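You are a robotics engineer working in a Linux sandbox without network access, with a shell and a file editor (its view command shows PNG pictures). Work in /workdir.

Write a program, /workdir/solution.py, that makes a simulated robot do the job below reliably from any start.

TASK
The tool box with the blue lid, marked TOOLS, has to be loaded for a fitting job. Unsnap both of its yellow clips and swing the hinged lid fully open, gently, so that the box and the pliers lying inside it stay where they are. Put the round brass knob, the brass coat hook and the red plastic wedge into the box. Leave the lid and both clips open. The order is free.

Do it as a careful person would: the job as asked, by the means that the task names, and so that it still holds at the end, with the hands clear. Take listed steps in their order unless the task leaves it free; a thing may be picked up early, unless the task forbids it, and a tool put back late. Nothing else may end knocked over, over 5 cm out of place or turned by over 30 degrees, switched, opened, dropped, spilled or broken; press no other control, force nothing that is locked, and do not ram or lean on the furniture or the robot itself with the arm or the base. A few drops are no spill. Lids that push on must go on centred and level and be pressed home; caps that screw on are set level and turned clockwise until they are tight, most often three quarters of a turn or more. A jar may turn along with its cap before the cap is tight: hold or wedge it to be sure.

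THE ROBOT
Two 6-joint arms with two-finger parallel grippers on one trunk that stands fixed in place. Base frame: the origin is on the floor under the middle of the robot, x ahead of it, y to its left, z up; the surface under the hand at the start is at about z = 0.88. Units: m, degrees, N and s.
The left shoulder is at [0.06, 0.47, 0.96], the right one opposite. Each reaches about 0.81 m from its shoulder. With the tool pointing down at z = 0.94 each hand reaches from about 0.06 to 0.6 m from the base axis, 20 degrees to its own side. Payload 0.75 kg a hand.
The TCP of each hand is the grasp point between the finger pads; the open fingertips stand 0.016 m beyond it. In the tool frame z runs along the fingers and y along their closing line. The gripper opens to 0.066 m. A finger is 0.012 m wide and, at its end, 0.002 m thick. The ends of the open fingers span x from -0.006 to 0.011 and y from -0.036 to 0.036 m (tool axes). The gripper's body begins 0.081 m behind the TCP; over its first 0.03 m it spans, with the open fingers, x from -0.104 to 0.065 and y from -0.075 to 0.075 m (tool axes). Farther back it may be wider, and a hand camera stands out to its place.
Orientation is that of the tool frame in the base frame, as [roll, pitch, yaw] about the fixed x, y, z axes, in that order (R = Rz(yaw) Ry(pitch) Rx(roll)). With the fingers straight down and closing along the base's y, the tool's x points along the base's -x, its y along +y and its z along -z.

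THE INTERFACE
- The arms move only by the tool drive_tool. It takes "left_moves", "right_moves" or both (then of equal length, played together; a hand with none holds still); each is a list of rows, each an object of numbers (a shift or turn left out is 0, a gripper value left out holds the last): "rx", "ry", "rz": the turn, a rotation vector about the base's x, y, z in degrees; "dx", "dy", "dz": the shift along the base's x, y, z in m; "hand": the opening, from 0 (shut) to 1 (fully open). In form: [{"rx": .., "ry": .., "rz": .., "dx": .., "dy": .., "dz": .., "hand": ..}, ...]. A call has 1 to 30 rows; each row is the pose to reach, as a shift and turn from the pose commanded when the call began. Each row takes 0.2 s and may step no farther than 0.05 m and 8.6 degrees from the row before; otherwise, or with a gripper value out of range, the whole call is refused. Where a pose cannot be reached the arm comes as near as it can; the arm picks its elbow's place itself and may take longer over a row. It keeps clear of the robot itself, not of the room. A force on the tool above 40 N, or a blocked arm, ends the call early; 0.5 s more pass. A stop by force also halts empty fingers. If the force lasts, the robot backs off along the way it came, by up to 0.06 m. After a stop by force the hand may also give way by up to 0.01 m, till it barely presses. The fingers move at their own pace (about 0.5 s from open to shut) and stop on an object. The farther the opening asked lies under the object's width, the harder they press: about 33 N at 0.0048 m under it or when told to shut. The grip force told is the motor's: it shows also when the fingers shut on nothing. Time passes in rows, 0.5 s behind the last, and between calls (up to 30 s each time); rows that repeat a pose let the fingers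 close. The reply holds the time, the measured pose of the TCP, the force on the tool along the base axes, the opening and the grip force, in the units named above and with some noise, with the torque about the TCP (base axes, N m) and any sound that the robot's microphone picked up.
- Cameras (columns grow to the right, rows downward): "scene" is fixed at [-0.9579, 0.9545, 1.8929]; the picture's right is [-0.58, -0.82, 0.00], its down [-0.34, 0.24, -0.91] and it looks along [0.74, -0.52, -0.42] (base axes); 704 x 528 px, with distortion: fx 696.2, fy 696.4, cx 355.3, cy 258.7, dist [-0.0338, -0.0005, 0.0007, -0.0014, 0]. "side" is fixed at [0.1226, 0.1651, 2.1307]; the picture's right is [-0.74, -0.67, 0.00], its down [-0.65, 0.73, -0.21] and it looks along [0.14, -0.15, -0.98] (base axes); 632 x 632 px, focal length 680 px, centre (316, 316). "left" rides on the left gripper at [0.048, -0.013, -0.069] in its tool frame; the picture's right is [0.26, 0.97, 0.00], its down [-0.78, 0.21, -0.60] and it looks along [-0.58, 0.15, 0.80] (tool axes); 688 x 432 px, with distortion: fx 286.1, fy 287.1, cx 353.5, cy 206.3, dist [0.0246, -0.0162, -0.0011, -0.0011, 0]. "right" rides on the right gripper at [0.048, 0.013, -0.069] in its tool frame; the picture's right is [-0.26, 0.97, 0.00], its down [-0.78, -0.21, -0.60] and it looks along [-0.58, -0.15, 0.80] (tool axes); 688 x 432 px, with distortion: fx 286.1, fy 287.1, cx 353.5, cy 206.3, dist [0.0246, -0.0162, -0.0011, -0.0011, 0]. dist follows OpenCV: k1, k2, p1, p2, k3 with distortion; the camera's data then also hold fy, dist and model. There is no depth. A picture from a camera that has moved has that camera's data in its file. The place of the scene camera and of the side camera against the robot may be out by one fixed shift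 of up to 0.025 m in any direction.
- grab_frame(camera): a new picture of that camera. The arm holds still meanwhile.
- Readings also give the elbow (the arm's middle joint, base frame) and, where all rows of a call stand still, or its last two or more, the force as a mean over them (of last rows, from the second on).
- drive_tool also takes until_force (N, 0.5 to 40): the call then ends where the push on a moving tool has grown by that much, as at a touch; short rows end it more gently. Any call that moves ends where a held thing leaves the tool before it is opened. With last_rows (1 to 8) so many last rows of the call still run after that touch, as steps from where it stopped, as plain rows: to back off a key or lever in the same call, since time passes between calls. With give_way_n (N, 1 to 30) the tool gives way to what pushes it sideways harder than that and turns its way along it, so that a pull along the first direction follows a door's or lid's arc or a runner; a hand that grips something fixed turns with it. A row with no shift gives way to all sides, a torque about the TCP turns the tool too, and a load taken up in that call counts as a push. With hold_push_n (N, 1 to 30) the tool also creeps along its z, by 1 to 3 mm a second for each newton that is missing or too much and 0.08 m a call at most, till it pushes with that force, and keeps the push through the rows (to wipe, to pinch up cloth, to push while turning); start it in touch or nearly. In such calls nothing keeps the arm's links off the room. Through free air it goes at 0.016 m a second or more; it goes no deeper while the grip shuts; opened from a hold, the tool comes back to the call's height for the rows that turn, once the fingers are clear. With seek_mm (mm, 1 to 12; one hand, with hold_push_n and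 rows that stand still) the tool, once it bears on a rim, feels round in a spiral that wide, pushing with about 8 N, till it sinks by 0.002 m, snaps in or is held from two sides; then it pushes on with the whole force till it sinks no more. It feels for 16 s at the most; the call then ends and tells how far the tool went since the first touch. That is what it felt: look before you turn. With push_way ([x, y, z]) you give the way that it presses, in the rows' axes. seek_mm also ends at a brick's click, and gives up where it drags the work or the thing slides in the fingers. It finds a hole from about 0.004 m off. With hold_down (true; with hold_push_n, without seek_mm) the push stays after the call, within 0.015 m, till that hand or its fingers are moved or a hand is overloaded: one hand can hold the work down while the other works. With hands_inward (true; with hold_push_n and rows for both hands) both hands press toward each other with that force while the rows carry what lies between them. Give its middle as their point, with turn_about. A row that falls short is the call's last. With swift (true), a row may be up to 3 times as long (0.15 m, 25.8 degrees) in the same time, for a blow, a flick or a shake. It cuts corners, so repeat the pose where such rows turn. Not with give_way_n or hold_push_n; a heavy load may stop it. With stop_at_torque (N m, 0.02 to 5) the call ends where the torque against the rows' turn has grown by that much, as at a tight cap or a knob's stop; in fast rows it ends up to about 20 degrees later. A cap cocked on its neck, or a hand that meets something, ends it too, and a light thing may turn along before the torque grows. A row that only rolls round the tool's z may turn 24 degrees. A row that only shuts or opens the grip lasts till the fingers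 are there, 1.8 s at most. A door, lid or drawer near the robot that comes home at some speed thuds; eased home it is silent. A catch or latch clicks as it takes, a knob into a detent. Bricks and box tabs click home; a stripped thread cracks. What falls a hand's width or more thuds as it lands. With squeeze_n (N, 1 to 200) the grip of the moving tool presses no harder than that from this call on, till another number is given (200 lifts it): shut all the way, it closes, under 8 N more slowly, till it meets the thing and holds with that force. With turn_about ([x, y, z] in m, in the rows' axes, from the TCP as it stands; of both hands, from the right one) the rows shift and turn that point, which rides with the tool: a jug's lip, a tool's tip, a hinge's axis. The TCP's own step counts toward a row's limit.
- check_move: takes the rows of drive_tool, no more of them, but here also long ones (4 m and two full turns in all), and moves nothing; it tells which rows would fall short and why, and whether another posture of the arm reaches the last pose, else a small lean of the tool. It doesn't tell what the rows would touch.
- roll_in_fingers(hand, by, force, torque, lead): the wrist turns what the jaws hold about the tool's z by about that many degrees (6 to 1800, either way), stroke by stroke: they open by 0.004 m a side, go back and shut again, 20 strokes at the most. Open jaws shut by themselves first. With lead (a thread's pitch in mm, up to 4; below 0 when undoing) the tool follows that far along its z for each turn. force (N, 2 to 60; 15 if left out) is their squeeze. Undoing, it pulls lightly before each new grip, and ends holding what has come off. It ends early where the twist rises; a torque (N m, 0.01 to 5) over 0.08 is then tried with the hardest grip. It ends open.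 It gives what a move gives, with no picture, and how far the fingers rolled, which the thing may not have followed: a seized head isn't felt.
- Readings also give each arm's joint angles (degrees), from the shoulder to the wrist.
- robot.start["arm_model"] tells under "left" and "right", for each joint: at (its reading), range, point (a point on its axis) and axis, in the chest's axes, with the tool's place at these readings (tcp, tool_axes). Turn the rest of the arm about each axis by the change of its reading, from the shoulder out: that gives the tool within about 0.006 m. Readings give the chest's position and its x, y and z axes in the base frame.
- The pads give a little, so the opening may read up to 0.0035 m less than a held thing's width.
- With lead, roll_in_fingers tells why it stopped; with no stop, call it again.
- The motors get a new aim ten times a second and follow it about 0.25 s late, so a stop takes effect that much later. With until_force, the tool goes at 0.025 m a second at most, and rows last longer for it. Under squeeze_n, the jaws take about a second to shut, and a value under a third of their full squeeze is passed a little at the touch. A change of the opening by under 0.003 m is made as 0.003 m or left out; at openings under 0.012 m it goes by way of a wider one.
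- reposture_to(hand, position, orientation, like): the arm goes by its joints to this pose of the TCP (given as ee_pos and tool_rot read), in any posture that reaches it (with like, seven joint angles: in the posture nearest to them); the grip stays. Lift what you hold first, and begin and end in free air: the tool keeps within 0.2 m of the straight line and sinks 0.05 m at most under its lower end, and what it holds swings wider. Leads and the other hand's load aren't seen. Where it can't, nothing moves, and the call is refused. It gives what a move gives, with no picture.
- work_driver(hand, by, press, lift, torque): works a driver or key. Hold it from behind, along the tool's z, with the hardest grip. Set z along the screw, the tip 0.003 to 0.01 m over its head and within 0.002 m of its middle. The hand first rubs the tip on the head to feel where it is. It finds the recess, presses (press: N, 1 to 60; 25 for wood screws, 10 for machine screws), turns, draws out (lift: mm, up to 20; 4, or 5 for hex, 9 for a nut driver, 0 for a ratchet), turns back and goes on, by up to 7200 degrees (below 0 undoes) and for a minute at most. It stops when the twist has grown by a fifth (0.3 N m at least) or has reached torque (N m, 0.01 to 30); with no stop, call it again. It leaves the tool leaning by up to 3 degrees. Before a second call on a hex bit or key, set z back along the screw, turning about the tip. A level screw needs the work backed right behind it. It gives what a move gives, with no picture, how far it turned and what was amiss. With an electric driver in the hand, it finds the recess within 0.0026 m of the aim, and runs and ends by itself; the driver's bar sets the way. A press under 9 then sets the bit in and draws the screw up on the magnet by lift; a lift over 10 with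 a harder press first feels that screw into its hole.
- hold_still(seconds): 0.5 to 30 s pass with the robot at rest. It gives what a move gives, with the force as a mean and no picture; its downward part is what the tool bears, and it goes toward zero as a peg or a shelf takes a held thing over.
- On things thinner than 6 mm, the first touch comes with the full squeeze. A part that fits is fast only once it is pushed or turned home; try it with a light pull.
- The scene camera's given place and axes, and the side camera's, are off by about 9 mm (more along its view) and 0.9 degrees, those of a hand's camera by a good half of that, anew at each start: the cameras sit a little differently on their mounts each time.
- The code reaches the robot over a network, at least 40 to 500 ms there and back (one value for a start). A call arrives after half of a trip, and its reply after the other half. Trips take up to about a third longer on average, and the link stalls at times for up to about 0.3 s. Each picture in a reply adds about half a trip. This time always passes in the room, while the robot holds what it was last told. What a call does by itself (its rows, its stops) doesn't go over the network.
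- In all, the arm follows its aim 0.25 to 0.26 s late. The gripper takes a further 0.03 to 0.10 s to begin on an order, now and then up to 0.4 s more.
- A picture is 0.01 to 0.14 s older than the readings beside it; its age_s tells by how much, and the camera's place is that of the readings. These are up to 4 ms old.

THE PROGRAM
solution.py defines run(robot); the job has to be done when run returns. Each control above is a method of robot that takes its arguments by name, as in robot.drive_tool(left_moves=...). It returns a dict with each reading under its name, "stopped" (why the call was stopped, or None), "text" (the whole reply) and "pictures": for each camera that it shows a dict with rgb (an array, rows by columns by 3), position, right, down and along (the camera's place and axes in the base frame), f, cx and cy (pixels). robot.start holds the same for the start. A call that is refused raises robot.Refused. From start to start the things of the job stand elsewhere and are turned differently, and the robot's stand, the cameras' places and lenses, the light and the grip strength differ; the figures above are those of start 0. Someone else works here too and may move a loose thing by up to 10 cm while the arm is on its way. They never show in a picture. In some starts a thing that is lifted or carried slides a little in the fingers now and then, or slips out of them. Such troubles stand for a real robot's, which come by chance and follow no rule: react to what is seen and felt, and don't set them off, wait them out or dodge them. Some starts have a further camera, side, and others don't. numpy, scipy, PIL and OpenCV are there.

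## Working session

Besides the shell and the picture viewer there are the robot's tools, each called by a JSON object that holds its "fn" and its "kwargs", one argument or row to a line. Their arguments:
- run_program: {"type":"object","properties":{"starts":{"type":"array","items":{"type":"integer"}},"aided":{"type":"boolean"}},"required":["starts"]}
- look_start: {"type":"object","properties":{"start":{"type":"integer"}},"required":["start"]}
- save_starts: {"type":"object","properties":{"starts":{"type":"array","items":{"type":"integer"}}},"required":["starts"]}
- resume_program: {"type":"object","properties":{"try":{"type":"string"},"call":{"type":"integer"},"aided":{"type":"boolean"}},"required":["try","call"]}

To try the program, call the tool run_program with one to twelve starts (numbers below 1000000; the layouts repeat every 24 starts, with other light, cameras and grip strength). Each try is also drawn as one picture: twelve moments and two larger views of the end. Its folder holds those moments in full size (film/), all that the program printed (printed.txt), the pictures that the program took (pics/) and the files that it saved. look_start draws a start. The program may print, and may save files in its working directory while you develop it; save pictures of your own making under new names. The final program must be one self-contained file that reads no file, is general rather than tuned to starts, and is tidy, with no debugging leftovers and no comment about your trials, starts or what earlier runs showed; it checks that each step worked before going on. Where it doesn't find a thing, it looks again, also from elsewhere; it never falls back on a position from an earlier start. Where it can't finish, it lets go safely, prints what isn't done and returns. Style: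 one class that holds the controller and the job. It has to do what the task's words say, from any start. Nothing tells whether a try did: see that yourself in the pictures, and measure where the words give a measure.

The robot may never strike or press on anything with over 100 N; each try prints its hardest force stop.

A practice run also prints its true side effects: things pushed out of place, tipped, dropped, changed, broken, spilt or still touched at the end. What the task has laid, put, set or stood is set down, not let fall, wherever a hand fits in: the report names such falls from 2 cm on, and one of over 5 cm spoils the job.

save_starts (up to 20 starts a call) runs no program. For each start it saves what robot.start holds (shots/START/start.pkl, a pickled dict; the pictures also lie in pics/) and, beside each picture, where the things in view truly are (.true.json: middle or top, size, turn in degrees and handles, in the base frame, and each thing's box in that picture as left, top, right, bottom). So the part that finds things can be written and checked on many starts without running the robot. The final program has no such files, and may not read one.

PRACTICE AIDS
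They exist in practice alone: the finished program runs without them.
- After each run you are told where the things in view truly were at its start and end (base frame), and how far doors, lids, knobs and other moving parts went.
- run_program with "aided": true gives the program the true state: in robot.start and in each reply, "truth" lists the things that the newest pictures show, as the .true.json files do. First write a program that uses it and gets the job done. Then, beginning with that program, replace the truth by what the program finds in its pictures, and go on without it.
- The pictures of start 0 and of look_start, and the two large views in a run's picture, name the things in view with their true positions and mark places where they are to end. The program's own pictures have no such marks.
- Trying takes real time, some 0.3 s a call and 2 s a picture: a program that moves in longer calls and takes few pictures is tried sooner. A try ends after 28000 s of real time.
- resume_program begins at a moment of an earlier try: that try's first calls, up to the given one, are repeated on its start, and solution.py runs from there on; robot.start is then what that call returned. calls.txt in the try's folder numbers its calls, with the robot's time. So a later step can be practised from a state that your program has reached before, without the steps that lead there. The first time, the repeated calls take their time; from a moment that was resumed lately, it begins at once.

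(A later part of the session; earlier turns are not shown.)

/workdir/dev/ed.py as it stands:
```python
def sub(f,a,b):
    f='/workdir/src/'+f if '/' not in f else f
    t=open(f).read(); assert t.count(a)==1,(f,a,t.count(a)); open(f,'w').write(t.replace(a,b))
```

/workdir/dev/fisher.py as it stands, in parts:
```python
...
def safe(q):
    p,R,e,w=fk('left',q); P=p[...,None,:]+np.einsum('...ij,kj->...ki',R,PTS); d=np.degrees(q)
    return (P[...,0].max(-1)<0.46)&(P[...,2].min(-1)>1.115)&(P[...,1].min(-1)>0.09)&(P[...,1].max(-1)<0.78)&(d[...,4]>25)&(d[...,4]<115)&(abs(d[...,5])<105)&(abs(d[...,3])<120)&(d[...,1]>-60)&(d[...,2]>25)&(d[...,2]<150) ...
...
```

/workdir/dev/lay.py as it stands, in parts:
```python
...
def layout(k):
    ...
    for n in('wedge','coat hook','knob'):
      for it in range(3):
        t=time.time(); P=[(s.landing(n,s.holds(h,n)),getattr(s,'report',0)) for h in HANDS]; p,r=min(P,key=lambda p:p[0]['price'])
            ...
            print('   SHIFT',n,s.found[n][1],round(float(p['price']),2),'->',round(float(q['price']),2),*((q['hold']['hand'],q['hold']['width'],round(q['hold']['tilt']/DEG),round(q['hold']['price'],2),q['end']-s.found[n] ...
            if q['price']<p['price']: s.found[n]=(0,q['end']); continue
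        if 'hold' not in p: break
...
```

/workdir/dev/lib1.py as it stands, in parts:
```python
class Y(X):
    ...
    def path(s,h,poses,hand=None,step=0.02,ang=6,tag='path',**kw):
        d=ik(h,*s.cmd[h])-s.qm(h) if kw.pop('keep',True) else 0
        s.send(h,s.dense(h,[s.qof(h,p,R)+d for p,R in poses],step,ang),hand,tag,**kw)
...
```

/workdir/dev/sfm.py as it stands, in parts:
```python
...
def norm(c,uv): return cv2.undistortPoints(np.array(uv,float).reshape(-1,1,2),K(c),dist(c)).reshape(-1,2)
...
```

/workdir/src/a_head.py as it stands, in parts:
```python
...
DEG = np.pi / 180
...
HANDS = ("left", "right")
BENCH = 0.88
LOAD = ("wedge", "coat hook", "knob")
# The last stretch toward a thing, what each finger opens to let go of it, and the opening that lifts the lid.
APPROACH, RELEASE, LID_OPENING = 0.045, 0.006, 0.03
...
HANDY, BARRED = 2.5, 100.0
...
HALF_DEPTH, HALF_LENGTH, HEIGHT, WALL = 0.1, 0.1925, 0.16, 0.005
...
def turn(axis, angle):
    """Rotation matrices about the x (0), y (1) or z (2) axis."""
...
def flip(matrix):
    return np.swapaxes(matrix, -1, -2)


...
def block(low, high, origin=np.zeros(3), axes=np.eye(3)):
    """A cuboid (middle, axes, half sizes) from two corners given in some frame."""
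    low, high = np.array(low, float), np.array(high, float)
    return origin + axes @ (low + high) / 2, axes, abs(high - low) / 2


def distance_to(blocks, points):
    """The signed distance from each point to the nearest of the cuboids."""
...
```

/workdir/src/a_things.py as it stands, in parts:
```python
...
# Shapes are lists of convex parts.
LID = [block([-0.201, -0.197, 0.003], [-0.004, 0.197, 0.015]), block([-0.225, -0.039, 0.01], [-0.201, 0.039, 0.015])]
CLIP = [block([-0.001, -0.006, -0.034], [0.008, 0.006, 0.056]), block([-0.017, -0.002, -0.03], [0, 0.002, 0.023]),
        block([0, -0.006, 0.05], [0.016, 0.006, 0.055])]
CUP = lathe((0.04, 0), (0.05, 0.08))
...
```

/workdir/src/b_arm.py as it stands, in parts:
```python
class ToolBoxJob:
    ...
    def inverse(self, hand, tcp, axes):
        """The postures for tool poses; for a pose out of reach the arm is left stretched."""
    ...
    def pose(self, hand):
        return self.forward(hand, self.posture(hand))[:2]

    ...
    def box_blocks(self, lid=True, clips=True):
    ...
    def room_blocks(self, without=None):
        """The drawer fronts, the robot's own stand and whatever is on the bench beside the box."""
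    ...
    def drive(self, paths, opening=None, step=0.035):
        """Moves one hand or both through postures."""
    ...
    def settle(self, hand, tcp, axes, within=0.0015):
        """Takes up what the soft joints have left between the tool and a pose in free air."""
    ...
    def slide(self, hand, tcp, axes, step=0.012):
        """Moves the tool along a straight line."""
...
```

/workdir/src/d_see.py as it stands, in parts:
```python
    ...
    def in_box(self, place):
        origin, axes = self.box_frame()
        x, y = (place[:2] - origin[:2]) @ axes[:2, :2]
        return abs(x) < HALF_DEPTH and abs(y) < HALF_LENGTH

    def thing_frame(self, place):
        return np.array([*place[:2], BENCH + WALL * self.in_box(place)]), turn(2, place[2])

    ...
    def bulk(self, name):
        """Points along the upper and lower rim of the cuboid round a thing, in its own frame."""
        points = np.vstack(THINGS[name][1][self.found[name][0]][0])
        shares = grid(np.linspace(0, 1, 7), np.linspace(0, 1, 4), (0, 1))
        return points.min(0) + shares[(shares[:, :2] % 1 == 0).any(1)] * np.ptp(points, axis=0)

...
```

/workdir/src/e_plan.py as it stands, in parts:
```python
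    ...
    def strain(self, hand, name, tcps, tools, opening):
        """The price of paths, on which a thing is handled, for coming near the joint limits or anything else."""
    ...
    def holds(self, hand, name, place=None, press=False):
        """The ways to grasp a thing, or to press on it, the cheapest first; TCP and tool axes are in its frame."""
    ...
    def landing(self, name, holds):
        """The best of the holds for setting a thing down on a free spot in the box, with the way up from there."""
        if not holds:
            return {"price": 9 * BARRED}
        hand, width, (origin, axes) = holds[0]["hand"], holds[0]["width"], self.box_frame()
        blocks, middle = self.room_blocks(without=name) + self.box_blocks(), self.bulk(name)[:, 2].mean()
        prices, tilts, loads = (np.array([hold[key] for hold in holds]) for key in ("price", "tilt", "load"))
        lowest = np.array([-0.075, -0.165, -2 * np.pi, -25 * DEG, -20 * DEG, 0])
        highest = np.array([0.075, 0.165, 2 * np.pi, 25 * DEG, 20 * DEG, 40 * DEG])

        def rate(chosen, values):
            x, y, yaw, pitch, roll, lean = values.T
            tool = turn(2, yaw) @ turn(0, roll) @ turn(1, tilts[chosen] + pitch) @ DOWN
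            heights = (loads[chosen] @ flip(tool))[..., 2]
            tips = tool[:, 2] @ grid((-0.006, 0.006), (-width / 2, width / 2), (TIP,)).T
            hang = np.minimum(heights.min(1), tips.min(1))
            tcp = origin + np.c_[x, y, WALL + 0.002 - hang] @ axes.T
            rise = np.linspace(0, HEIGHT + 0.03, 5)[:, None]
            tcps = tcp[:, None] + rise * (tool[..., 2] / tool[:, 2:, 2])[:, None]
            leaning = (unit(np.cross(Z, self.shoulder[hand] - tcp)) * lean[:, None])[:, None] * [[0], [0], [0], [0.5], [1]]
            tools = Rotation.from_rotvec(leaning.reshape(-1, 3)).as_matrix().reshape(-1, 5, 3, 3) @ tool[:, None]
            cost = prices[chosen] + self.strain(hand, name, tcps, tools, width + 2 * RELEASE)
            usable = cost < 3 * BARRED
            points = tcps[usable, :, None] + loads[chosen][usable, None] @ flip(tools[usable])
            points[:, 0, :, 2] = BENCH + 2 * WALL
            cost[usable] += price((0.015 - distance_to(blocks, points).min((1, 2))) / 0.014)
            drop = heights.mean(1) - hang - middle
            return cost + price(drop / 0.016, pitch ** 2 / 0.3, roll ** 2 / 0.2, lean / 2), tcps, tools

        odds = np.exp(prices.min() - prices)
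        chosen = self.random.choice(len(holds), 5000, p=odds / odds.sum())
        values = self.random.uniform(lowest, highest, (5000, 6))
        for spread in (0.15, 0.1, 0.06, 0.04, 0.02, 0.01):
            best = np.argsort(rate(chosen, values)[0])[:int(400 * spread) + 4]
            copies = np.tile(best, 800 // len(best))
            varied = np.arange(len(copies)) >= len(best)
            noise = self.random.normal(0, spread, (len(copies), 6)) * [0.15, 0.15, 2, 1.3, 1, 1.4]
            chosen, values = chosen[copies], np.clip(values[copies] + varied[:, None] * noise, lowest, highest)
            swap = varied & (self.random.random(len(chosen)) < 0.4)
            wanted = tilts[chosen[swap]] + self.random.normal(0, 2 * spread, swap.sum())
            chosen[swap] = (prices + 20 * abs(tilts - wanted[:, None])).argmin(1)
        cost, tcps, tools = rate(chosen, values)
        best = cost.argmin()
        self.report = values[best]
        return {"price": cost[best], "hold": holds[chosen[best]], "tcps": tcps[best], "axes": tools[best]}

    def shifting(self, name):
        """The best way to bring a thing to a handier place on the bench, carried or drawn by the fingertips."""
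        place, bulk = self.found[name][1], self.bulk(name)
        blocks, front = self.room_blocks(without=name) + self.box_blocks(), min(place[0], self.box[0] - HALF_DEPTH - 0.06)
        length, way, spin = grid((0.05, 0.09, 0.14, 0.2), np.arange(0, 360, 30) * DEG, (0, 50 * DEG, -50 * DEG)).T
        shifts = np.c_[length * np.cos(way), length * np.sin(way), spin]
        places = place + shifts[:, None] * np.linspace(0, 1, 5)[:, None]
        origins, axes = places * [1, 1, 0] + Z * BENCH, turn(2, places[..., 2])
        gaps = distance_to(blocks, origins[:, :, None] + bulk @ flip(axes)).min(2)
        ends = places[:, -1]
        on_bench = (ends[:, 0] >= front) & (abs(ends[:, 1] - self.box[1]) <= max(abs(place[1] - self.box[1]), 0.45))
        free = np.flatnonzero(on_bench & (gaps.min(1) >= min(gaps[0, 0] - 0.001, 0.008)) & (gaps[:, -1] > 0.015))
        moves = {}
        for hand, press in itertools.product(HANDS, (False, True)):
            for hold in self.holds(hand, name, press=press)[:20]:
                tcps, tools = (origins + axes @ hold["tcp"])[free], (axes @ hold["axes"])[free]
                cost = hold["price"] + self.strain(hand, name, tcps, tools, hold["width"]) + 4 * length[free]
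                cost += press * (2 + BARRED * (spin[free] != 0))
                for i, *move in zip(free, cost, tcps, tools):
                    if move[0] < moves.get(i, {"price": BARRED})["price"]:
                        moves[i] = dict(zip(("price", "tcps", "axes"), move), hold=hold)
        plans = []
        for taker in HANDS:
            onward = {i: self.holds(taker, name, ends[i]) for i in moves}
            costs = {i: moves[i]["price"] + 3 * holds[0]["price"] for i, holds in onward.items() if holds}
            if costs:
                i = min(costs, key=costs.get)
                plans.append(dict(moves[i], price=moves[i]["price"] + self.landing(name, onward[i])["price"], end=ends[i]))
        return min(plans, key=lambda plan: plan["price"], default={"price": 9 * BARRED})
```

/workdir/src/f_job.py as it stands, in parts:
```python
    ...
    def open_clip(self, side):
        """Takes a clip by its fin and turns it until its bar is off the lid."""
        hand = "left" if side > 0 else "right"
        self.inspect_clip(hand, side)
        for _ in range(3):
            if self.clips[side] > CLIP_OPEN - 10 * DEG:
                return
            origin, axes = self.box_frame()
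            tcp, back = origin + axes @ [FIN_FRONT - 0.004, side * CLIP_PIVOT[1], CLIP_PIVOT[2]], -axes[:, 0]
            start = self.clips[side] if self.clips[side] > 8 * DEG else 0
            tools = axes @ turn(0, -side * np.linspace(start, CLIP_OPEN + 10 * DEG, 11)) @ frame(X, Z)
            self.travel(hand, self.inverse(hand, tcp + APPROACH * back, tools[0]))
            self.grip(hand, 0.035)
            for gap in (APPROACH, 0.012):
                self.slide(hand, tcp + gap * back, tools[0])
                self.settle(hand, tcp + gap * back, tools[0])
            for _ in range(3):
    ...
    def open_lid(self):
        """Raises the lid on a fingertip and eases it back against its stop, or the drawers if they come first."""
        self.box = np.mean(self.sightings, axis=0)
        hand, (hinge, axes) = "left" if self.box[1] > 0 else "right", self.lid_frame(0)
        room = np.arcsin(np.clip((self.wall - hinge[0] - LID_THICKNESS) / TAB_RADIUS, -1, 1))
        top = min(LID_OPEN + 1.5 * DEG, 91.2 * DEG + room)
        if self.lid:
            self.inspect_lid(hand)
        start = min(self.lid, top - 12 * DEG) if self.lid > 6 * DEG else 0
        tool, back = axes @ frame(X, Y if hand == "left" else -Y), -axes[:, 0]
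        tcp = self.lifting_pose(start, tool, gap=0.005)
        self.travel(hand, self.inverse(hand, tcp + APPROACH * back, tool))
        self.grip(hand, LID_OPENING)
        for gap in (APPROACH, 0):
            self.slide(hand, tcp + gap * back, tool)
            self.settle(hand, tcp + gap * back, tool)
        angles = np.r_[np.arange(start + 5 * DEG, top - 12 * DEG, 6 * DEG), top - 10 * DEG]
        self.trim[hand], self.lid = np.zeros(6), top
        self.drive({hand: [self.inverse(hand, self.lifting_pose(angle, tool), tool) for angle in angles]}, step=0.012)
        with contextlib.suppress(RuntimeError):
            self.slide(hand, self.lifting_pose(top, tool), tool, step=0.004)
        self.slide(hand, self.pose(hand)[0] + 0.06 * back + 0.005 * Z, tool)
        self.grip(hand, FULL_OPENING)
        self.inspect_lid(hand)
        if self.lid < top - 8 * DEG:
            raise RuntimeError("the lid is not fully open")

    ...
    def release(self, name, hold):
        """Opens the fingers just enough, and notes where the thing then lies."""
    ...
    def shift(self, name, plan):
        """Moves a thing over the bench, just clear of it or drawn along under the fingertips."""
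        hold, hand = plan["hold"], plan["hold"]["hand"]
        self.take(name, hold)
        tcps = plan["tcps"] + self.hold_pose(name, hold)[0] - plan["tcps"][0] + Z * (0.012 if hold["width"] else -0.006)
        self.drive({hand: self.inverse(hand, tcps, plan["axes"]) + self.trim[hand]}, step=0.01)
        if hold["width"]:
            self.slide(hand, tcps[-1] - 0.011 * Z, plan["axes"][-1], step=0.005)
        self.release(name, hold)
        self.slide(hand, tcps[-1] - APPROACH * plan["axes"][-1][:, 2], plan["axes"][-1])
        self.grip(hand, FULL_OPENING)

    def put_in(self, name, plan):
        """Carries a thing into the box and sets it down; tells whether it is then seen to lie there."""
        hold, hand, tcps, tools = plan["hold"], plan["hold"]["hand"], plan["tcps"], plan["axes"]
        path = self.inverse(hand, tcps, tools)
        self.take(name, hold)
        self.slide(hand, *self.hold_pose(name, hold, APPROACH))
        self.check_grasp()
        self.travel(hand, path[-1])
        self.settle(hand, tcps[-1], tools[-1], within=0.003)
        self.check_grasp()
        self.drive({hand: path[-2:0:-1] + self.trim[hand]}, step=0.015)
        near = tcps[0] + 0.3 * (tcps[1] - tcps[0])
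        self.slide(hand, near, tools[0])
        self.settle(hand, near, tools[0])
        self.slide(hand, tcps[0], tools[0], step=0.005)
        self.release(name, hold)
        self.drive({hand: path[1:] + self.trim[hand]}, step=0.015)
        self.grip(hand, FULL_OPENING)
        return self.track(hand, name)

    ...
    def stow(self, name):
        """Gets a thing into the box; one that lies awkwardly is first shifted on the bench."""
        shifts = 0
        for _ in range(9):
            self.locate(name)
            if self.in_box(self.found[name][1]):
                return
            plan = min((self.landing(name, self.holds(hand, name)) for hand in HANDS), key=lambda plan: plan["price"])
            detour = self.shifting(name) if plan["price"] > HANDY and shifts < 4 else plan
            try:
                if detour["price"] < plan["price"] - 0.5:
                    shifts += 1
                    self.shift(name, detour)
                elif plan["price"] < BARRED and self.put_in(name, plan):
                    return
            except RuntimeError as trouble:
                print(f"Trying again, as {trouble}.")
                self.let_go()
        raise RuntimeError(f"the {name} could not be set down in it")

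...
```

View /workdir/dev/m1.png

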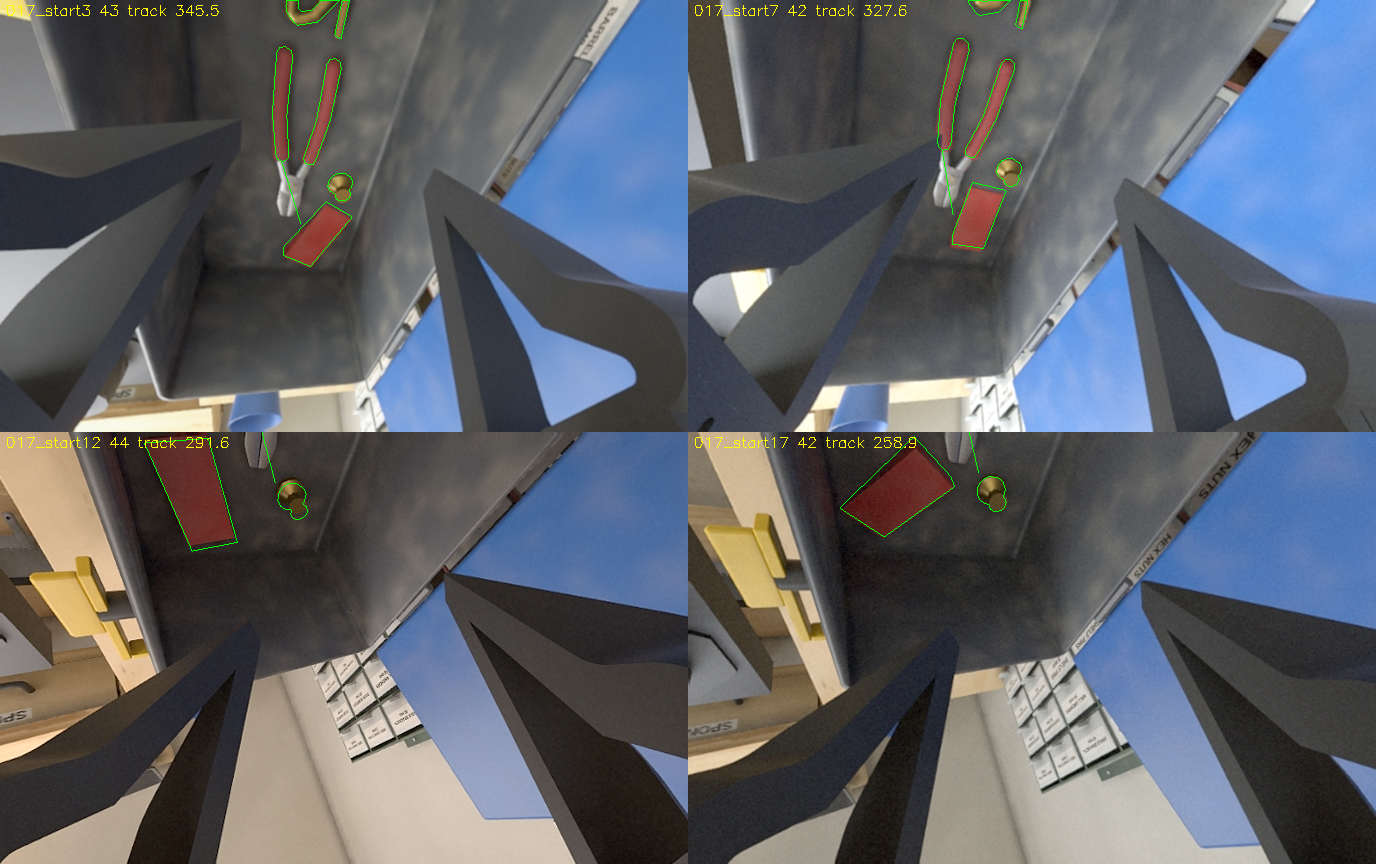

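```bash
cd /workdir && cp -r src src_017 && cat > /tmp/e.py <<'E'
import sys; sys.path.insert(0,'/workdir/dev')
from ed import sub
t=open('/workdir/src/e_plan.py').read()
i=t.index('    def shifting(')
t=t[:i]+'''    def shifts(self, name, handover):
        """Sweeps (x, y, yaw) of a thing to spots round it or round the handover spot that are free and safe."""
        place = self.found[name][1]
        ends = np.vstack([self.random.normal(place, [0.08, 0.08, 50 * DEG], (150, 3)),
                          self.random.normal([*handover, place[2]], [0.025, 0.04, 70 * DEG], (250, 3))])
        ends[::3, 2] = place[2]
        sweeps = np.linspace(np.broadcast_to(place, ends.shape), ends, 7, axis=1)
        points = (sweeps * [1, 1, 0] + Z * BENCH)[:, :, None] + self.bulk(name) @ flip(turn(2, sweeps[..., 2]))
        gaps = distance_to(self.room_blocks(without=name) + self.box_blocks(), points).min(2)
        on_bench = ((points[:, -1, :, 0].min(1) > self.wall - BENCH_DEPTH + 0.022)
                    & (abs(ends[:, 1] - self.box[1]) <= max(abs(place[1] - self.box[1]), 0.45)))
        return sweeps[on_bench & (gaps.min(1) >= min(gaps[0, 0] - 0.001, 0.008)) & (gaps[:, -1] > 0.015)]

    def shifting(self, name):
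        """The best way to bring a thing to a handier place on the bench, carried or drawn by the fingertips."""
        place = self.found[name][1]
        handover = np.array([self.wall - BENCH_DEPTH + 0.07, self.box[1] + np.copysign(0.29, place[1] - self.box[1])])
        sweeps, moves = self.shifts(name, handover), {}
        origins, axes = sweeps * [1, 1, 0] + Z * BENCH, turn(2, sweeps[..., 2])
        length, spun = np.linalg.norm((sweeps[:, -1] - place)[:, :2], axis=1), sweeps[:, -1, 2] != place[2]
        for hand, press in itertools.product(HANDS, (False, True)):
            for hold in self.holds(hand, name, press=press)[:12]:
                tcps, tools = origins + axes @ hold["tcp"], (axes @ hold["axes"])[:, [*range(7), -1]]
                tcps = np.concatenate([tcps, tcps[:, -1:] - APPROACH * tools[:, -1:, :, 2]], axis=1)
                cost = hold["price"] + self.strain(hand, name, tcps, tools, hold["width"] + 2 * RELEASE) + 4 * length
                for i, *move in zip(itertools.count(), cost + press * (2 + BARRED * spun), tcps, tools):
                    if move[0] < moves.get(i, {"price": BARRED})["price"]:
                        moves[i] = dict(zip(("price", "tcps", "axes"), move), hold=hold, end=sweeps[i, -1])
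        # A move that only brings the thing nearer to the handover spot is the last resort.
        plans = [dict(move, price=BARRED / 2 + move["price"] + 50 * np.linalg.norm(move["end"][:2] - handover))
                 for move in moves.values()]
        for taker in HANDS:
            onward = [(move, holds) for move in moves.values() if (holds := self.holds(taker, name, move["end"]))]
            onward.sort(key=lambda pair: pair[0]["price"] + 3 * pair[1][0]["price"])
            plans += [dict(move, price=move["price"] + self.landing(name, holds)["price"]) for move, holds in onward[:2]]
        return min(plans, key=lambda plan: plan["price"], default={"price": 9 * BARRED})
'''
open('/workdir/src/e_plan.py','w').write(t)
sub('a_head.py','BENCH = 0.88\n','# The height of the bench, and its depth from the front edge to the drawers\' handles.\nBENCH, BENCH_DEPTH = 0.88, 0.325\n')
sub('f_job.py','''        self.drive({hand: self.inverse(hand, tcps, plan["axes"]) + self.trim[hand]}, step=0.01)
        if hold["width"]:
            self.slide(hand, tcps[-1] - 0.011 * Z, plan["axes"][-1], step=0.005)
        self.release(name, hold)
        self.slide(hand, tcps[-1] - APPROACH * plan["axes"][-1][:, 2], plan["axes"][-1])
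''','''        self.drive({hand: self.inverse(hand, tcps, plan["axes"])[:-1] + self.trim[hand]}, step=0.01)
        if hold["width"]:
            self.slide(hand, tcps[-2] - 0.011 * Z, plan["axes"][-1], step=0.005)
        self.release(name, hold)
        self.slide(hand, plan["tcps"][-1], plan["axes"][-1])
''')
sub('f_job.py','''        self.slide(hand, near, tools[0])
        self.settle(hand, near, tools[0])
        self.slide(hand, tcps[0], tools[0], step=0.005)
''','''        self.slide(hand, near, tools[0])
        with contextlib.suppress(RuntimeError):
            self.settle(hand, near, tools[0], within=0.003)
            self.slide(hand, tcps[0], tools[0], step=0.005)
        if self.pose(hand)[0][2] > near[2]:
            raise RuntimeError(f"the {name} could not be lowered onto the floor of the box")
''')
sub('f_job.py','if detour["price"] < plan["price"] - 0.5:','if detour["price"] < min(plan["price"] - 0.5, BARRED):')
sub('a_things.py','''LID = [block([-0.201, -0.197, 0.003], [-0.004, 0.197, 0.015]), block([-0.225, -0.039, 0.01], [-0.201, 0.039, 0.015])]
CLIP = [block([-0.001, -0.006, -0.034], [0.008, 0.006, 0.056]), block([-0.017, -0.002, -0.03], [0, 0.002, 0.023]),
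        block([0, -0.006, 0.05], [0.016, 0.006, 0.055])]''','''LID = [block([-0.204, -0.197, 0.003], [-0.007, 0.197, 0.015]), block([-0.228, -0.039, 0.01], [-0.204, 0.039, 0.015])]
CLIP = [block([-0.004, -0.006, -0.034], [0.005, 0.006, 0.056]), block([-0.02, -0.002, -0.03], [-0.003, 0.002, 0.023]),
        block([-0.003, -0.006, 0.05], [0.013, 0.006, 0.055])]''')
sub('f_job.py','FIN_FRONT - 0.004','FIN_FRONT - 0.006')
sub('f_job.py','self.lid < top - 8 * DEG','self.lid < top - 10 * DEG')
E
python3 /tmp/e.py && sed -i "s/if q\['price'\]<p\['price'\]:/if q['price']<min(p['price']-0.5,100):/; s/for it in range(3)/for it in range(5)/" dev/lay.py && (OMP_NUM_THREADS=1 timeout 550 python3 dev/lay.py 0 16 19 > /tmp/a.txt 2>&1 & OMP_NUM_THREADS=1 timeout 550 python3 dev/lay.py 2 10 12 5 > /tmp/b.txt 2>&1; wait; cat /tmp/a.txt /tmp/b.txt)
```

```text
0 box [0.41 0.11]
   wedg r 1.72 hold 0.02 tilt 0 [  46. -113.] [-270.    0.  -20.   31.] 5.1
   coat l 0.34 hold 0.16 tilt 25 [ 26. 122.] [241.  -3.   2.   5.] 4.6
   knob r 1.46 hold 0.31 tilt -25 [ 54. -24.] [-312.  -13.    1.   15.] 4.2
16 box [ 0.41  -0.138]
   SHIFT wedge [ 0.536  -0.571  -3.0194] 900.0 -> 3.85 right 0.0 35 0.34 [-0.0378  0.0469  0.    ] 13.4
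   wedg r 1.13 hold 0.46 tilt -25 [-19. 135.] [-225.   -2.   -7.   23.] 5.0
   SHIFT coat hook [ 0.452   0.236  -0.8901] 102.94 -> 1.55 left 0.045 10 0.07 [-0.137  -0.0512 -1.6323] 26.8
   coat r 0.81 hold 0.50 tilt -45 [  39. -134.] [-55.   7.  -4.  15.] 7.8
   knob r 0.22 hold 0.09 tilt 10 [ -14. -123.] [61.  7. -2. 19.] 4.9
19 box [ 0.46  -0.123]
   wedg r 1.18 hold 0.02 tilt 0 [ -37. -117.] [102.   1.  16.  23.] 5.3
   SHIFT coat hook [ 0.451   0.165  -3.0194] 104.12 -> 51.7 left 0.045 -50 0.8 [-0.0815  0.0022 -0.1195] 14.6
   SHIFT coat hook [ 0.3695  0.1672 -3.1389] 102.26 -> 50.2 left 0.045 -20 0.12 [0.0006 0.0004 0.2574] 17.8
   SHIFT coat hook [ 0.3702  0.1676 -2.8816] 102.74 -> 50.6 left 0.045 -40 0.22 [ 0.0012 -0.0059  0.    ] 16.5
   SHIFT coat hook [ 0.3714  0.1617 -2.8816] 102.77 -> 50.59 left 0.045 -45 0.3 [-0.0026  0.0012 -0.2053] 17.1
   SHIFT coat hook [ 0.3688  0.1629 -3.0869] 102.38 -> 2.91 left 0.045 -20 0.14 [ 0.0012 -0.0025  0.3612] 20.2
   knob r 0.21 hold 0.13 tilt 20 [  5. 136.] [271.   3.   3.   8.] 4.7
2 box [ 0.41  -0.123]
   wedg r 1.53 hold 0.90 tilt -25 [ -1. 119.] [91. -4. -0. 10.] 6.6
   SHIFT coat hook [0.4    0.314  2.4086] 103.94 -> 1.85 left 0.045 5 0.05 [-0.092  -0.0911 -1.5875] 25.0
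   coat r 1.03 hold 0.67 tilt -45 [  35. -117.] [-57.  10.  -2.  14.] 8.6
   knob r 0.42 hold 0.18 tilt -30 [ 55. -30.] [310.  -1.   9.  19.] 4.4
10 box [ 0.505 -0.2  ]
   SHIFT wedge [ 0.592  -0.609   1.3614] 900.0 -> 3.48 right 0.0 30 0.17 [-0.0608  0.0147  0.    ] 12.1
   wedg r 1.06 hold 0.21 tilt -30 [  27. -122.] [314.   4.  -2.   9.] 5.8
   coat r 0.23 hold 0.14 tilt 25 [ -0. 121.] [266.   3.  -2.   8.] 8.3
   knob r 0.45 hold 0.17 tilt -30 [ 57. 115.] [50. -4. -8.  0.] 4.8
12 box [ 0.41  -0.124]
   wedg r 0.68 hold 0.15 tilt 25 [-10. 136.] [299.  -0.   9.  20.] 6.2
   SHIFT coat hook [0.422  0.301  1.4137] 103.31 -> 2.29 left 0.045 -15 0.1 [-0.1152 -0.1085 -0.8136] 25.3
   coat r 0.84 hold 0.45 tilt -45 [  35. -120.] [-58.  12.  -1.   8.] 8.2
   knob r 0.42 hold 0.18 tilt -30 [ 43. 145.] [-307.   -8.    3.    8.] 5.5
5 box [ 0.41  -0.127]
   SHIFT wedge [ 0.547  -0.481  -1.4661] 900.0 -> 3.83 right 0.0 30 0.37 [-0.1138  0.0207  0.    ] 12.7
   wedg r 0.97 hold 0.15 tilt -25 [-19. 135.] [131.  -3.  -7.  36.] 6.1
   coat r 0.69 hold 0.51 tilt -35 [  33. -118.] [304.   3.  -2.  14.] 9.2
   knob r 0.35 hold 0.03 tilt 0 [ -30. -114.] [60. 14.  8. 21.] 4.8
```

```bash
cd /workdir && cat > dev/r1.py <<'E'
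from lay import *
s,T=layout(int(sys.argv[1])); n=sys.argv[2]; hand=sys.argv[3]; sg=1 if hand=='right' else -1
edge=s.wall-0.325
for x in edge+np.array([0.045,0.055,0.07,0.085,0.1,0.12]):
    row=''
    for y in s.box[1]+sg*np.arange(0.22,0.37,0.02):
        P=[]
        for yaw in np.arange(0,180,10)*DEG:
            h=s.holds(hand,n,np.array([x,y,yaw])); P.append(h[0]['price'] if h else 99)
        P=np.array(P); row+=' %5.1f/%d@%3d'%(P.min(),(P<99).sum(),P.argmin()*10)
    print('%.3f'%x,row)
E
OMP_NUM_THREADS=1 python3 dev/r1.py 19 'coat hook' right;  OMP_NUM_THREADS=1 python3 dev/r1.py 2 'coat hook' right; OMP_NUM_THREADS=1 python3 dev/r1.py 0 'wedge' left
```

```text
0.345    0.7/2@  0   0.5/3@ 10   0.5/2@ 10   0.4/1@ 20   0.5/1@ 30   0.5/2@ 40   1.1/3@ 50   1.3/1@ 60
0.355    1.1/1@  0   1.0/1@ 10   0.9/2@ 10   0.8/1@ 20   0.8/1@ 30   1.1/1@ 40   1.8/1@ 50   1.8/1@ 60
0.370   99.0/0@  0  99.0/0@  0   1.3/1@ 10  99.0/0@  0   1.0/1@ 30  99.0/0@  0  99.0/0@  0  99.0/0@  0
0.385   99.0/0@  0  99.0/0@  0  99.0/0@  0  99.0/0@  0  99.0/0@  0  99.0/0@  0  99.0/0@  0  99.0/0@  0
0.400   99.0/0@  0  99.0/0@  0  99.0/0@  0  99.0/0@  0  99.0/0@  0  99.0/0@  0  99.0/0@  0  99.0/0@  0
0.420   99.0/0@  0  99.0/0@  0  99.0/0@  0  99.0/0@  0  99.0/0@  0  99.0/0@  0  99.0/0@  0  99.0/0@  0
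0.295    0.7/2@  0   0.4/3@  0   0.3/2@ 10   0.4/1@ 20   0.4/2@ 30   0.5/2@ 40   0.6/3@ 50   0.5/3@ 60
0.305    1.1/1@  0   0.8/2@  0   0.5/2@ 10   0.8/1@ 20   0.7/2@ 30   0.9/2@ 30   0.8/2@ 50   0.8/2@ 60
0.320   99.0/0@  0  99.0/0@  0   0.9/1@ 10  99.0/0@  0   1.0/2@ 30   1.0/1@ 30   1.0/2@ 40   1.4/1@ 50
0.335   99.0/0@  0  99.0/0@  0  99.0/0@  0  99.0/0@  0  99.0/0@  0   1.3/1@ 30   1.3/1@ 40  99.0/0@  0
0.350   99.0/0@  0  99.0/0@  0  99.0/0@  0  99.0/0@  0  99.0/0@  0  99.0/0@  0  99.0/0@  0  99.0/0@  0
0.370   99.0/0@  0  99.0/0@  0  99.0/0@  0  99.0/0@  0  99.0/0@  0  99.0/0@  0  99.0/0@  0  99.0/0@  0
0.295    0.4/1@  0   1.1/1@170  99.0/0@  0   1.5/1@160   1.2/1@150   1.4/2@140   1.0/1@120  99.0/0@  0
0.305    0.7/1@  0  99.0/0@  0  99.0/0@  0  99.0/0@  0   1.5/1@150   1.7/2@130  99.0/0@  0  99.0/0@  0
0.320   99.0/0@  0  99.0/0@  0  99.0/0@  0  99.0/0@  0  99.0/0@  0  99.0/0@  0  99.0/0@  0  99.0/0@  0
0.335   99.0/0@  0  99.0/0@  0  99.0/0@  0  99.0/0@  0  99.0/0@  0  99.0/0@  0  99.0/0@  0  99.0/0@  0
0.350   99.0/0@  0  99.0/0@  0  99.0/0@  0  99.0/0@  0  99.0/0@  0  99.0/0@  0  99.0/0@  0  99.0/0@  0
0.370   99.0/0@  0  99.0/0@  0  99.0/0@  0  99.0/0@  0  99.0/0@  0  99.0/0@  0  99.0/0@  0  99.0/0@  0
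```

```bash
cd /workdir && cat > /tmp/e.py <<'E'
import sys; sys.path.insert(0,'/workdir/dev')
from ed import sub
sub('e_plan.py','''self.random.normal([*handover, place[2]], [0.025, 0.04, 70 * DEG], (250, 3))])
        ends[::3, 2] = place[2]
''','''self.random.normal([*handover, place[2]], [0.012, 0.04, 70 * DEG], (200, 3))])
        ends[:, 0], ends[::4, 2] = np.maximum(ends[:, 0], handover[0]), place[2]
''')
sub('e_plan.py','''        on_bench = ((points[:, -1, :, 0].min(1) > self.wall - BENCH_DEPTH + 0.022)
                    & (abs(ends[:, 1] - self.box[1]) <= max(abs(place[1] - self.box[1]), 0.45)))
''','''        on_bench = abs(ends[:, 1] - self.box[1]) <= max(abs(place[1] - self.box[1]), 0.45)
''')
sub('e_plan.py','BENCH_DEPTH + 0.07,','BENCH_DEPTH + 0.045,')
sub('e_plan.py','''        place = self.found[name][1]
        handover =''','''        place = self.found[name][1]
        # Both hands reach the handover spot, beside the box and as near the bench's edge as a thing may be set.
        handover =''')
sub('e_plan.py','ends[::4, 2] = np.maximum','ends[::4, 2] = np.maximum')
E
python3 /tmp/e.py && cat > dev/lay2.py <<'E'
from lay import *
# noisy offline planning: python3 dev/lay2.py seed move k...
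rng=np.random.default_rng(int(sys.argv[1])); move=float(sys.argv[2])
for k in map(int,sys.argv[3:]):
    s,T=layout(k); off=np.r_[rng.uniform(-.008,.008,2),0]; s.box=s.box+off+np.r_[rng.normal(0,.002,2),rng.normal(0,.012)]; s.wall+=off[0]+rng.normal(0,.004)
    s.found={n:(r,p+off) for n,(r,p) in s.found.items()}; s.random=rng
    if move:
      for n in LOAD:
        old=s.found[n]
        for _ in range(200):
            a=rng.uniform(0,7); d=rng.uniform(0.04,move); p=old[1]+[d*np.cos(a),d*np.sin(a),rng.normal(0,.5)]; s.found[n]=(0,p); o,ax=s.thing_frame(p)
            if not s.in_box(p) and p[0]>s.wall-0.305 and distance_to(s.room_blocks(without=n)+s.box_blocks(),o+s.bulk(n)@ax.T).min()>0.01: break
        else: s.found[n]=old
    sides={n:(p[1]-s.box[1])*s.box[1] for n,(_,p) in s.found.items()}; out=f'{k:2d} '; t=time.time()
    for n in sorted(LOAD,key=lambda n:sides[n]>0):
      out+=f' | {n[:4]} {(s.found[n][1][:2]-[0,s.box[1]]).round(2).tolist()}'
      for it in range(5):
        p=min((s.landing(n,s.holds(h,n)) for h in HANDS),key=lambda p:p['price'])
        if p['price']>HANDY and it<4:
            q=s.shifting(n)
            if q['price']<min(p['price']-0.5,100):
                out+=' %.0f>%s%s%.1f%s'%(p['price'],q['hold']['hand'][0],'c' if q['hold']['width'] else 'D',q['price'],(q['end'][:2]-[0,s.box[1]]).round(2).tolist()); s.found[n]=(0,q['end']+rng.normal(0,[.003,.003,.05])); continue
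        if p['price']>=100: out+=' FAIL %.0f'%p['price']; break
        hd=p['hold']; out+=' %s %.1f'%(hd['hand'][0],p['price'])
        Rr=p['axes'][0]@hd['axes'].T; c=p['tcps'][0]-Rr@hd['tcp']; s.found[n]=(0,np.r_[c[:2],np.arctan2(Rr[1,0],Rr[0,0])]); break
    print(out,'%.0fs'%(time.time()-t),flush=True)
E
(OMP_NUM_THREADS=1 timeout 570 python3 dev/lay2.py 1 0 0 16 19 1 3 4 6 7 8 9 11 13 > /tmp/a.txt 2>&1 & OMP_NUM_THREADS=1 timeout 570 python3 dev/lay2.py 2 0 2 10 12 5 14 15 17 18 20 21 22 23 > /tmp/b.txt 2>&1; wait; cat /tmp/a.txt /tmp/b.txt)
```

```text
 0  | wedg [0.35, -0.44] r 2.5 | knob [0.39, -0.28] r 0.6 | coat [0.38, 0.31] l 0.2 13s
16  | coat [0.45, 0.38] 102>lc1.1[0.31, 0.36] r 0.4 | wedg [0.54, -0.43] 900>rD5.5[0.3, -0.33] r 1.3 | knob [0.27, -0.26] r 0.2 54s
19  | coat [0.45, 0.29] 104>lc2.7[0.35, 0.29] r 0.9 | wedg [0.49, -0.34] r 1.1 | knob [0.35, -0.28] r 0.3 42s
 1  | coat [0.32, 0.3] l 0.9 | wedg [0.38, -0.46] r 1.2 | knob [0.39, -0.28] r 0.4 15s
 3  | wedg [0.54, -0.41] 900>rD3.6[0.48, -0.44] r 1.4 | knob [0.28, -0.31] r 0.4 | coat [0.45, 0.33] l 0.3 29s
 4  | wedg [0.45, -0.41] r 1.4 | knob [0.36, -0.33] r 0.6 | coat [0.33, 0.29] l 0.5 17s
 6  | coat [0.32, 0.34] l 0.9 | wedg [0.45, -0.37] r 1.1 | knob [0.35, -0.31] r 0.4 17s
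 7  | wedg [0.37, -0.4] 102>rc1.8[0.37, -0.39] r 2.2 | knob [0.44, -0.31] r 0.4 | coat [0.3, 0.31] l 0.4 49s
 8  | coat [0.33, 0.38] l 0.7 | wedg [0.46, -0.35] r 1.1 | knob [0.29, -0.3] r 0.4 17s
 9  | wedg [0.45, -0.32] r 1.3 | knob [0.34, -0.35] r 0.5 | coat [0.41, 0.36] l 0.2 19s
11  | coat [0.33, 0.35] l 1.5 | wedg [0.34, -0.41] r 1.8 | knob [0.28, -0.28] r 0.2 17s
13  | wedg [0.48, -0.3] 900>rD3.9[0.5, -0.34] 102>rc2.4[0.47, -0.38] r 1.6 | knob [0.39, -0.3] r 0.4 | coat [0.29, 0.31] l 0.3 43s
 2  | coat [0.4, 0.44] 103>lc1.4[0.3, 0.31] r 0.7 | wedg [0.51, -0.43] r 1.7 | knob [0.43, -0.28] r 0.4 44s
10  | coat [0.36, 0.31] r 0.2 | wedg [0.6, -0.41] 900>rD3.3[0.51, -0.39] r 0.9 | knob [0.45, -0.33] r 0.4 34s
12  | coat [0.42, 0.43] l 2.1 | wedg [0.39, -0.36] r 1.0 | knob [0.31, -0.28] r 0.3 22s
 5  | coat [0.28, 0.34] r 1.1 | wedg [0.55, -0.36] 900>rD3.9[0.47, -0.35] r 1.3 | knob [0.29, -0.29] r 0.5 43s
14  | coat [0.42, 0.43] l 1.3 | wedg [0.43, -0.33] r 0.8 | knob [0.33, -0.28] r 0.4 19s
15  | wedg [0.39, -0.41] 102>rc1.8[0.38, -0.41] 102>rc2.0[0.39, -0.43] 3>rc1.7[0.39, -0.42] 102>rc1.6[0.39, -0.41] FAIL 102 | knob [0.39, -0.28] r 0.5 | coat [0.3, 0.32] l 0.2 128s
17  | coat [0.29, 0.41] l 0.5 | wedg [0.51, -0.43] r 0.8 | knob [0.26, -0.23] r 0.4 15s
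18  | coat [0.32, 0.4] l 1.4 | wedg [0.33, -0.4] r 1.2 | knob [0.33, -0.28] r 0.3 15s
20  | coat [0.39, 0.29] 3>lc2.3[0.3, 0.33] l 1.1 | wedg [0.45, -0.31] r 0.7 | knob [0.35, -0.39] r 0.3 30s
21  | wedg [0.55, -0.39] r 2.4 | knob [0.41, -0.32] r 0.9 | coat [0.36, 0.3] l 0.4 14s
22  | wedg [0.53, -0.46] 3>rc1.8[0.5, -0.46] r 1.3 | knob [0.38, -0.37] r 0.4 | coat [0.37, 0.33] l 0.2 31s
23  | wedg [0.46, -0.45] 102>rc1.4[0.46, -0.45] r 1.3 | knob [0.33, -0.3] r 0.7 | coat [0.32, 0.33] l 0.3 34s
```

```bash
cd /workdir && cat > dev/r2.py <<'E'
from lay import *
C=[(0,'wedge','right'),(7,'wedge','right'),(15,'wedge','right'),(23,'wedge','right'),(2,'coat hook','left'),(12,'coat hook','left'),(11,'coat hook','left'),(16,'coat hook','left')]
for k,n,h in C[int(sys.argv[1])::2]:
    s,T=layout(k); H=s.holds(h,n); t=time.time(); R_=[]
    for i in range(6): s.random=np.random.default_rng(i); p=s.landing(n,H); R_.append((p['price'],round(p['hold']['tilt']/DEG),s.report))
    b=min(R_,key=lambda r:r[0])
    print(k,n,np.round([r[0] for r in R_],1),b[1],(b[2][:2]*1000).round(),(b[2][2:]/DEG).round(),'%.1fs'%((time.time()-t)/6),flush=True)
E
cat > dev/two.sh <<'E'
#!/bin/bash
# two.sh 'cmdA' 'cmdB'
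export OMP_NUM_THREADS=1
timeout 570 bash -c "$1" > /tmp/a.txt 2>&1 &
timeout 570 bash -c "$2" > /tmp/b.txt 2>&1; wait; cat /tmp/a.txt /tmp/b.txt
E
chmod +x dev/two.sh; dev/two.sh 'python3 dev/r2.py 0' 'python3 dev/r2.py 1'
cat > /tmp/e.py <<'E'
import sys; sys.path.insert(0,'/workdir/dev')
from ed import sub
sub('e_plan.py','''            tcp = origin + np.c_[x, y, WALL + 0.002 - hang] @ axes.T
''','''            tcp = origin + np.c_[x, y, WALL + 0.002 - hang] @ axes.T + tool @ [0.02, 0, 0.11] * [1, 1, 0]
''')
sub('e_plan.py','''        lowest = np.array([-0.075, -0.165,''','''        # What is sought: the palm's place in the box, the tool's turn, and its lean on the way up.
        lowest = np.array([-0.025, -0.14,''')
sub('e_plan.py','np.array([0.075, 0.165,','np.array([0.025, 0.14,')
sub('e_plan.py','[0.15, 0.15, 2, 1.3, 1, 1.4]','[0.06, 0.12, 2, 1.3, 1, 1.4]')
E
python3 /tmp/e.py;  dev/two.sh 'python3 dev/r2.py 0' 'python3 dev/r2.py 1'
```

```text
0 wedge [  1.7 101.8   2.5 101.9 101.9   2.8] 0 [  46. -113.] [-270.    0.  -20.   31.] 4.6s
15 wedge [  1.4   1.8   2.1   1.7   2.8 102.1] 0 [  45. -118.] [-283.    0.  -19.   19.] 5.2s
2 coat hook [1.9 2.5 2.  1.7 1.7 2.4] 5 [ 40. 114.] [-119.    6.   19.   15.] 4.3s
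11 coat hook [1.6 1.7 1.6 1.3 1.5 1.5] -5 [  3. 122.] [-48.   1.  10.  13.] 4.9s
7 wedge [  2.2   1.7   1.9 101.8   1.7   2.3] 0 [  48. -114.] [-268.    0.  -20.    5.] 5.0s
23 wedge [  2.3   1.7   1.6 101.7   1.5 102. ] -5 [  25. -130.] [-314.   -1.  -18.   12.] 4.6s
12 coat hook [102.1   2.1   2.2   2.    2.3 101.8] -20 [ 36. 122.] [-44.   6.  19.  12.] 4.2s
16 coat hook [102.3 102.5 103.6 102.9   2.6 102.7] -25 [ 38. 120.] [-43.   8.  20.  15.] 5.2s
0 wedge [  1.6   1.6   1.4   2.  102.    1.9] 0 [  8. -92.] [-270.    1.  -20.   12.] 4.8s
15 wedge [1.4 1.4 2.2 1.4 1.8 2.2] 0 [ 15. -91.] [-286.   -0.  -18.   19.] 4.8s
2 coat hook [1.6 1.6 1.6 1.7 1.7 1.6] 10 [-9. 95.] [-120.   -0.   18.   21.] 4.7s
11 coat hook [1.4 1.4 1.4 1.4 1.6 1.4] -5 [-1. 91.] [268.   7.  15.  14.] 4.6s
7 wedge [  1.4   1.5   1.4   1.9   1.6 101.7] 0 [ 10. -91.] [-275.    0.  -20.    8.] 5.2s
23 wedge [1.5 1.6 1.7 1.7 1.4 1.6] 0 [ 10. -91.] [ 84.   1. -20.  15.] 5.4s
12 coat hook [1.8 1.6 2.1 2.  2.2 2. ] 10 [-8. 93.] [242.  -0.  20.  21.] 4.4s
16 coat hook [102.4   2.5 102.4   2.6 102.4   3.5] 0 [ 18. 103.] [315. -19.  16.  24.] 4.2s
```

```bash
cd /workdir && cp src/e_plan.py /tmp/e_plan_1.py && cat > /tmp/e.py <<'E'
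import sys; sys.path.insert(0,'/workdir/dev')
from ed import sub
sub('e_plan.py','''        for spread in (0.15, 0.1, 0.06, 0.04, 0.02, 0.01):
            best = np.argsort(rate(chosen, values)[0])[:int(400 * spread) + 4]
            copies = np.tile(best, 800 // len(best))
''','''        for spread in np.geomspace(0.15, 0.01, 10):
            ranked = np.argsort(rate(chosen, values)[0])
            kinds = np.round(values[ranked, 2] % (2 * np.pi) / 0.3) + 100 * np.round(values[ranked, 1] / 0.1)
            best = ranked[np.sort(np.unique(kinds, return_index=True)[1])][:int(160 * spread) + 1]
            copies = np.tile(best, 700 // len(best))
''')
E
python3 /tmp/e.py;  dev/two.sh 'python3 dev/r2.py 0' 'python3 dev/r2.py 1'
```

```text
0 wedge [102.2   1.4   1.4   1.7 101.7   1.6] 0 [ 10. -92.] [-274.   -0.  -20.   11.] 5.6s
15 wedge [1.3 1.3 1.3 1.4 1.3 1.3] 0 [ 14. -91.] [ 76.   0. -18.  14.] 6.8s
2 coat hook [1.6 1.7 1.5 1.8 1.5 2.5] 5 [-7. 93.] [-119.    5.   20.   10.] 5.8s
11 coat hook [1.3 1.3 1.3 1.5 1.4 1.3] 0 [-2. 92.] [270.   1.  13.  15.] 5.8s
7 wedge [101.8   1.4   1.8   1.6   1.8 101.6] 0 [ 10. -90.] [-276.    1.  -20.   14.] 5.3s
23 wedge [1.3 1.4 2.4 1.5 1.3 1.4] 0 [ 15. -91.] [-287.   -0.  -18.   15.] 7.0s
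12 coat hook [1.4 1.5 1.8 2.  1.7 2.1] 10 [-9. 94.] [-119.   -0.   19.   14.] 5.8s
16 coat hook [102.    2.4   2.3   2.4   2.5 102.5] 5 [-9. 97.] [-122.    2.   20.   12.] 6.1s
```

```bash
cd /workdir && cat > /tmp/e.py <<'E'
import sys; sys.path.insert(0,'/workdir/dev')
from ed import sub
sub('f_job.py','''            plan = min((self.landing(name, self.holds(hand, name)) for hand in HANDS), key=lambda plan: plan["price"])
''','''            plans = [self.landing(name, self.holds(hand, name)) for hand in 2 * HANDS]
            plan = min(plans, key=lambda plan: plan["price"])
''')
E
python3 /tmp/e.py; cat src/*.py dev/rec2.py > solution.py; python3 -c "import ast;ast.parse(open('solution.py').read())"
```

```text
(no output)
```

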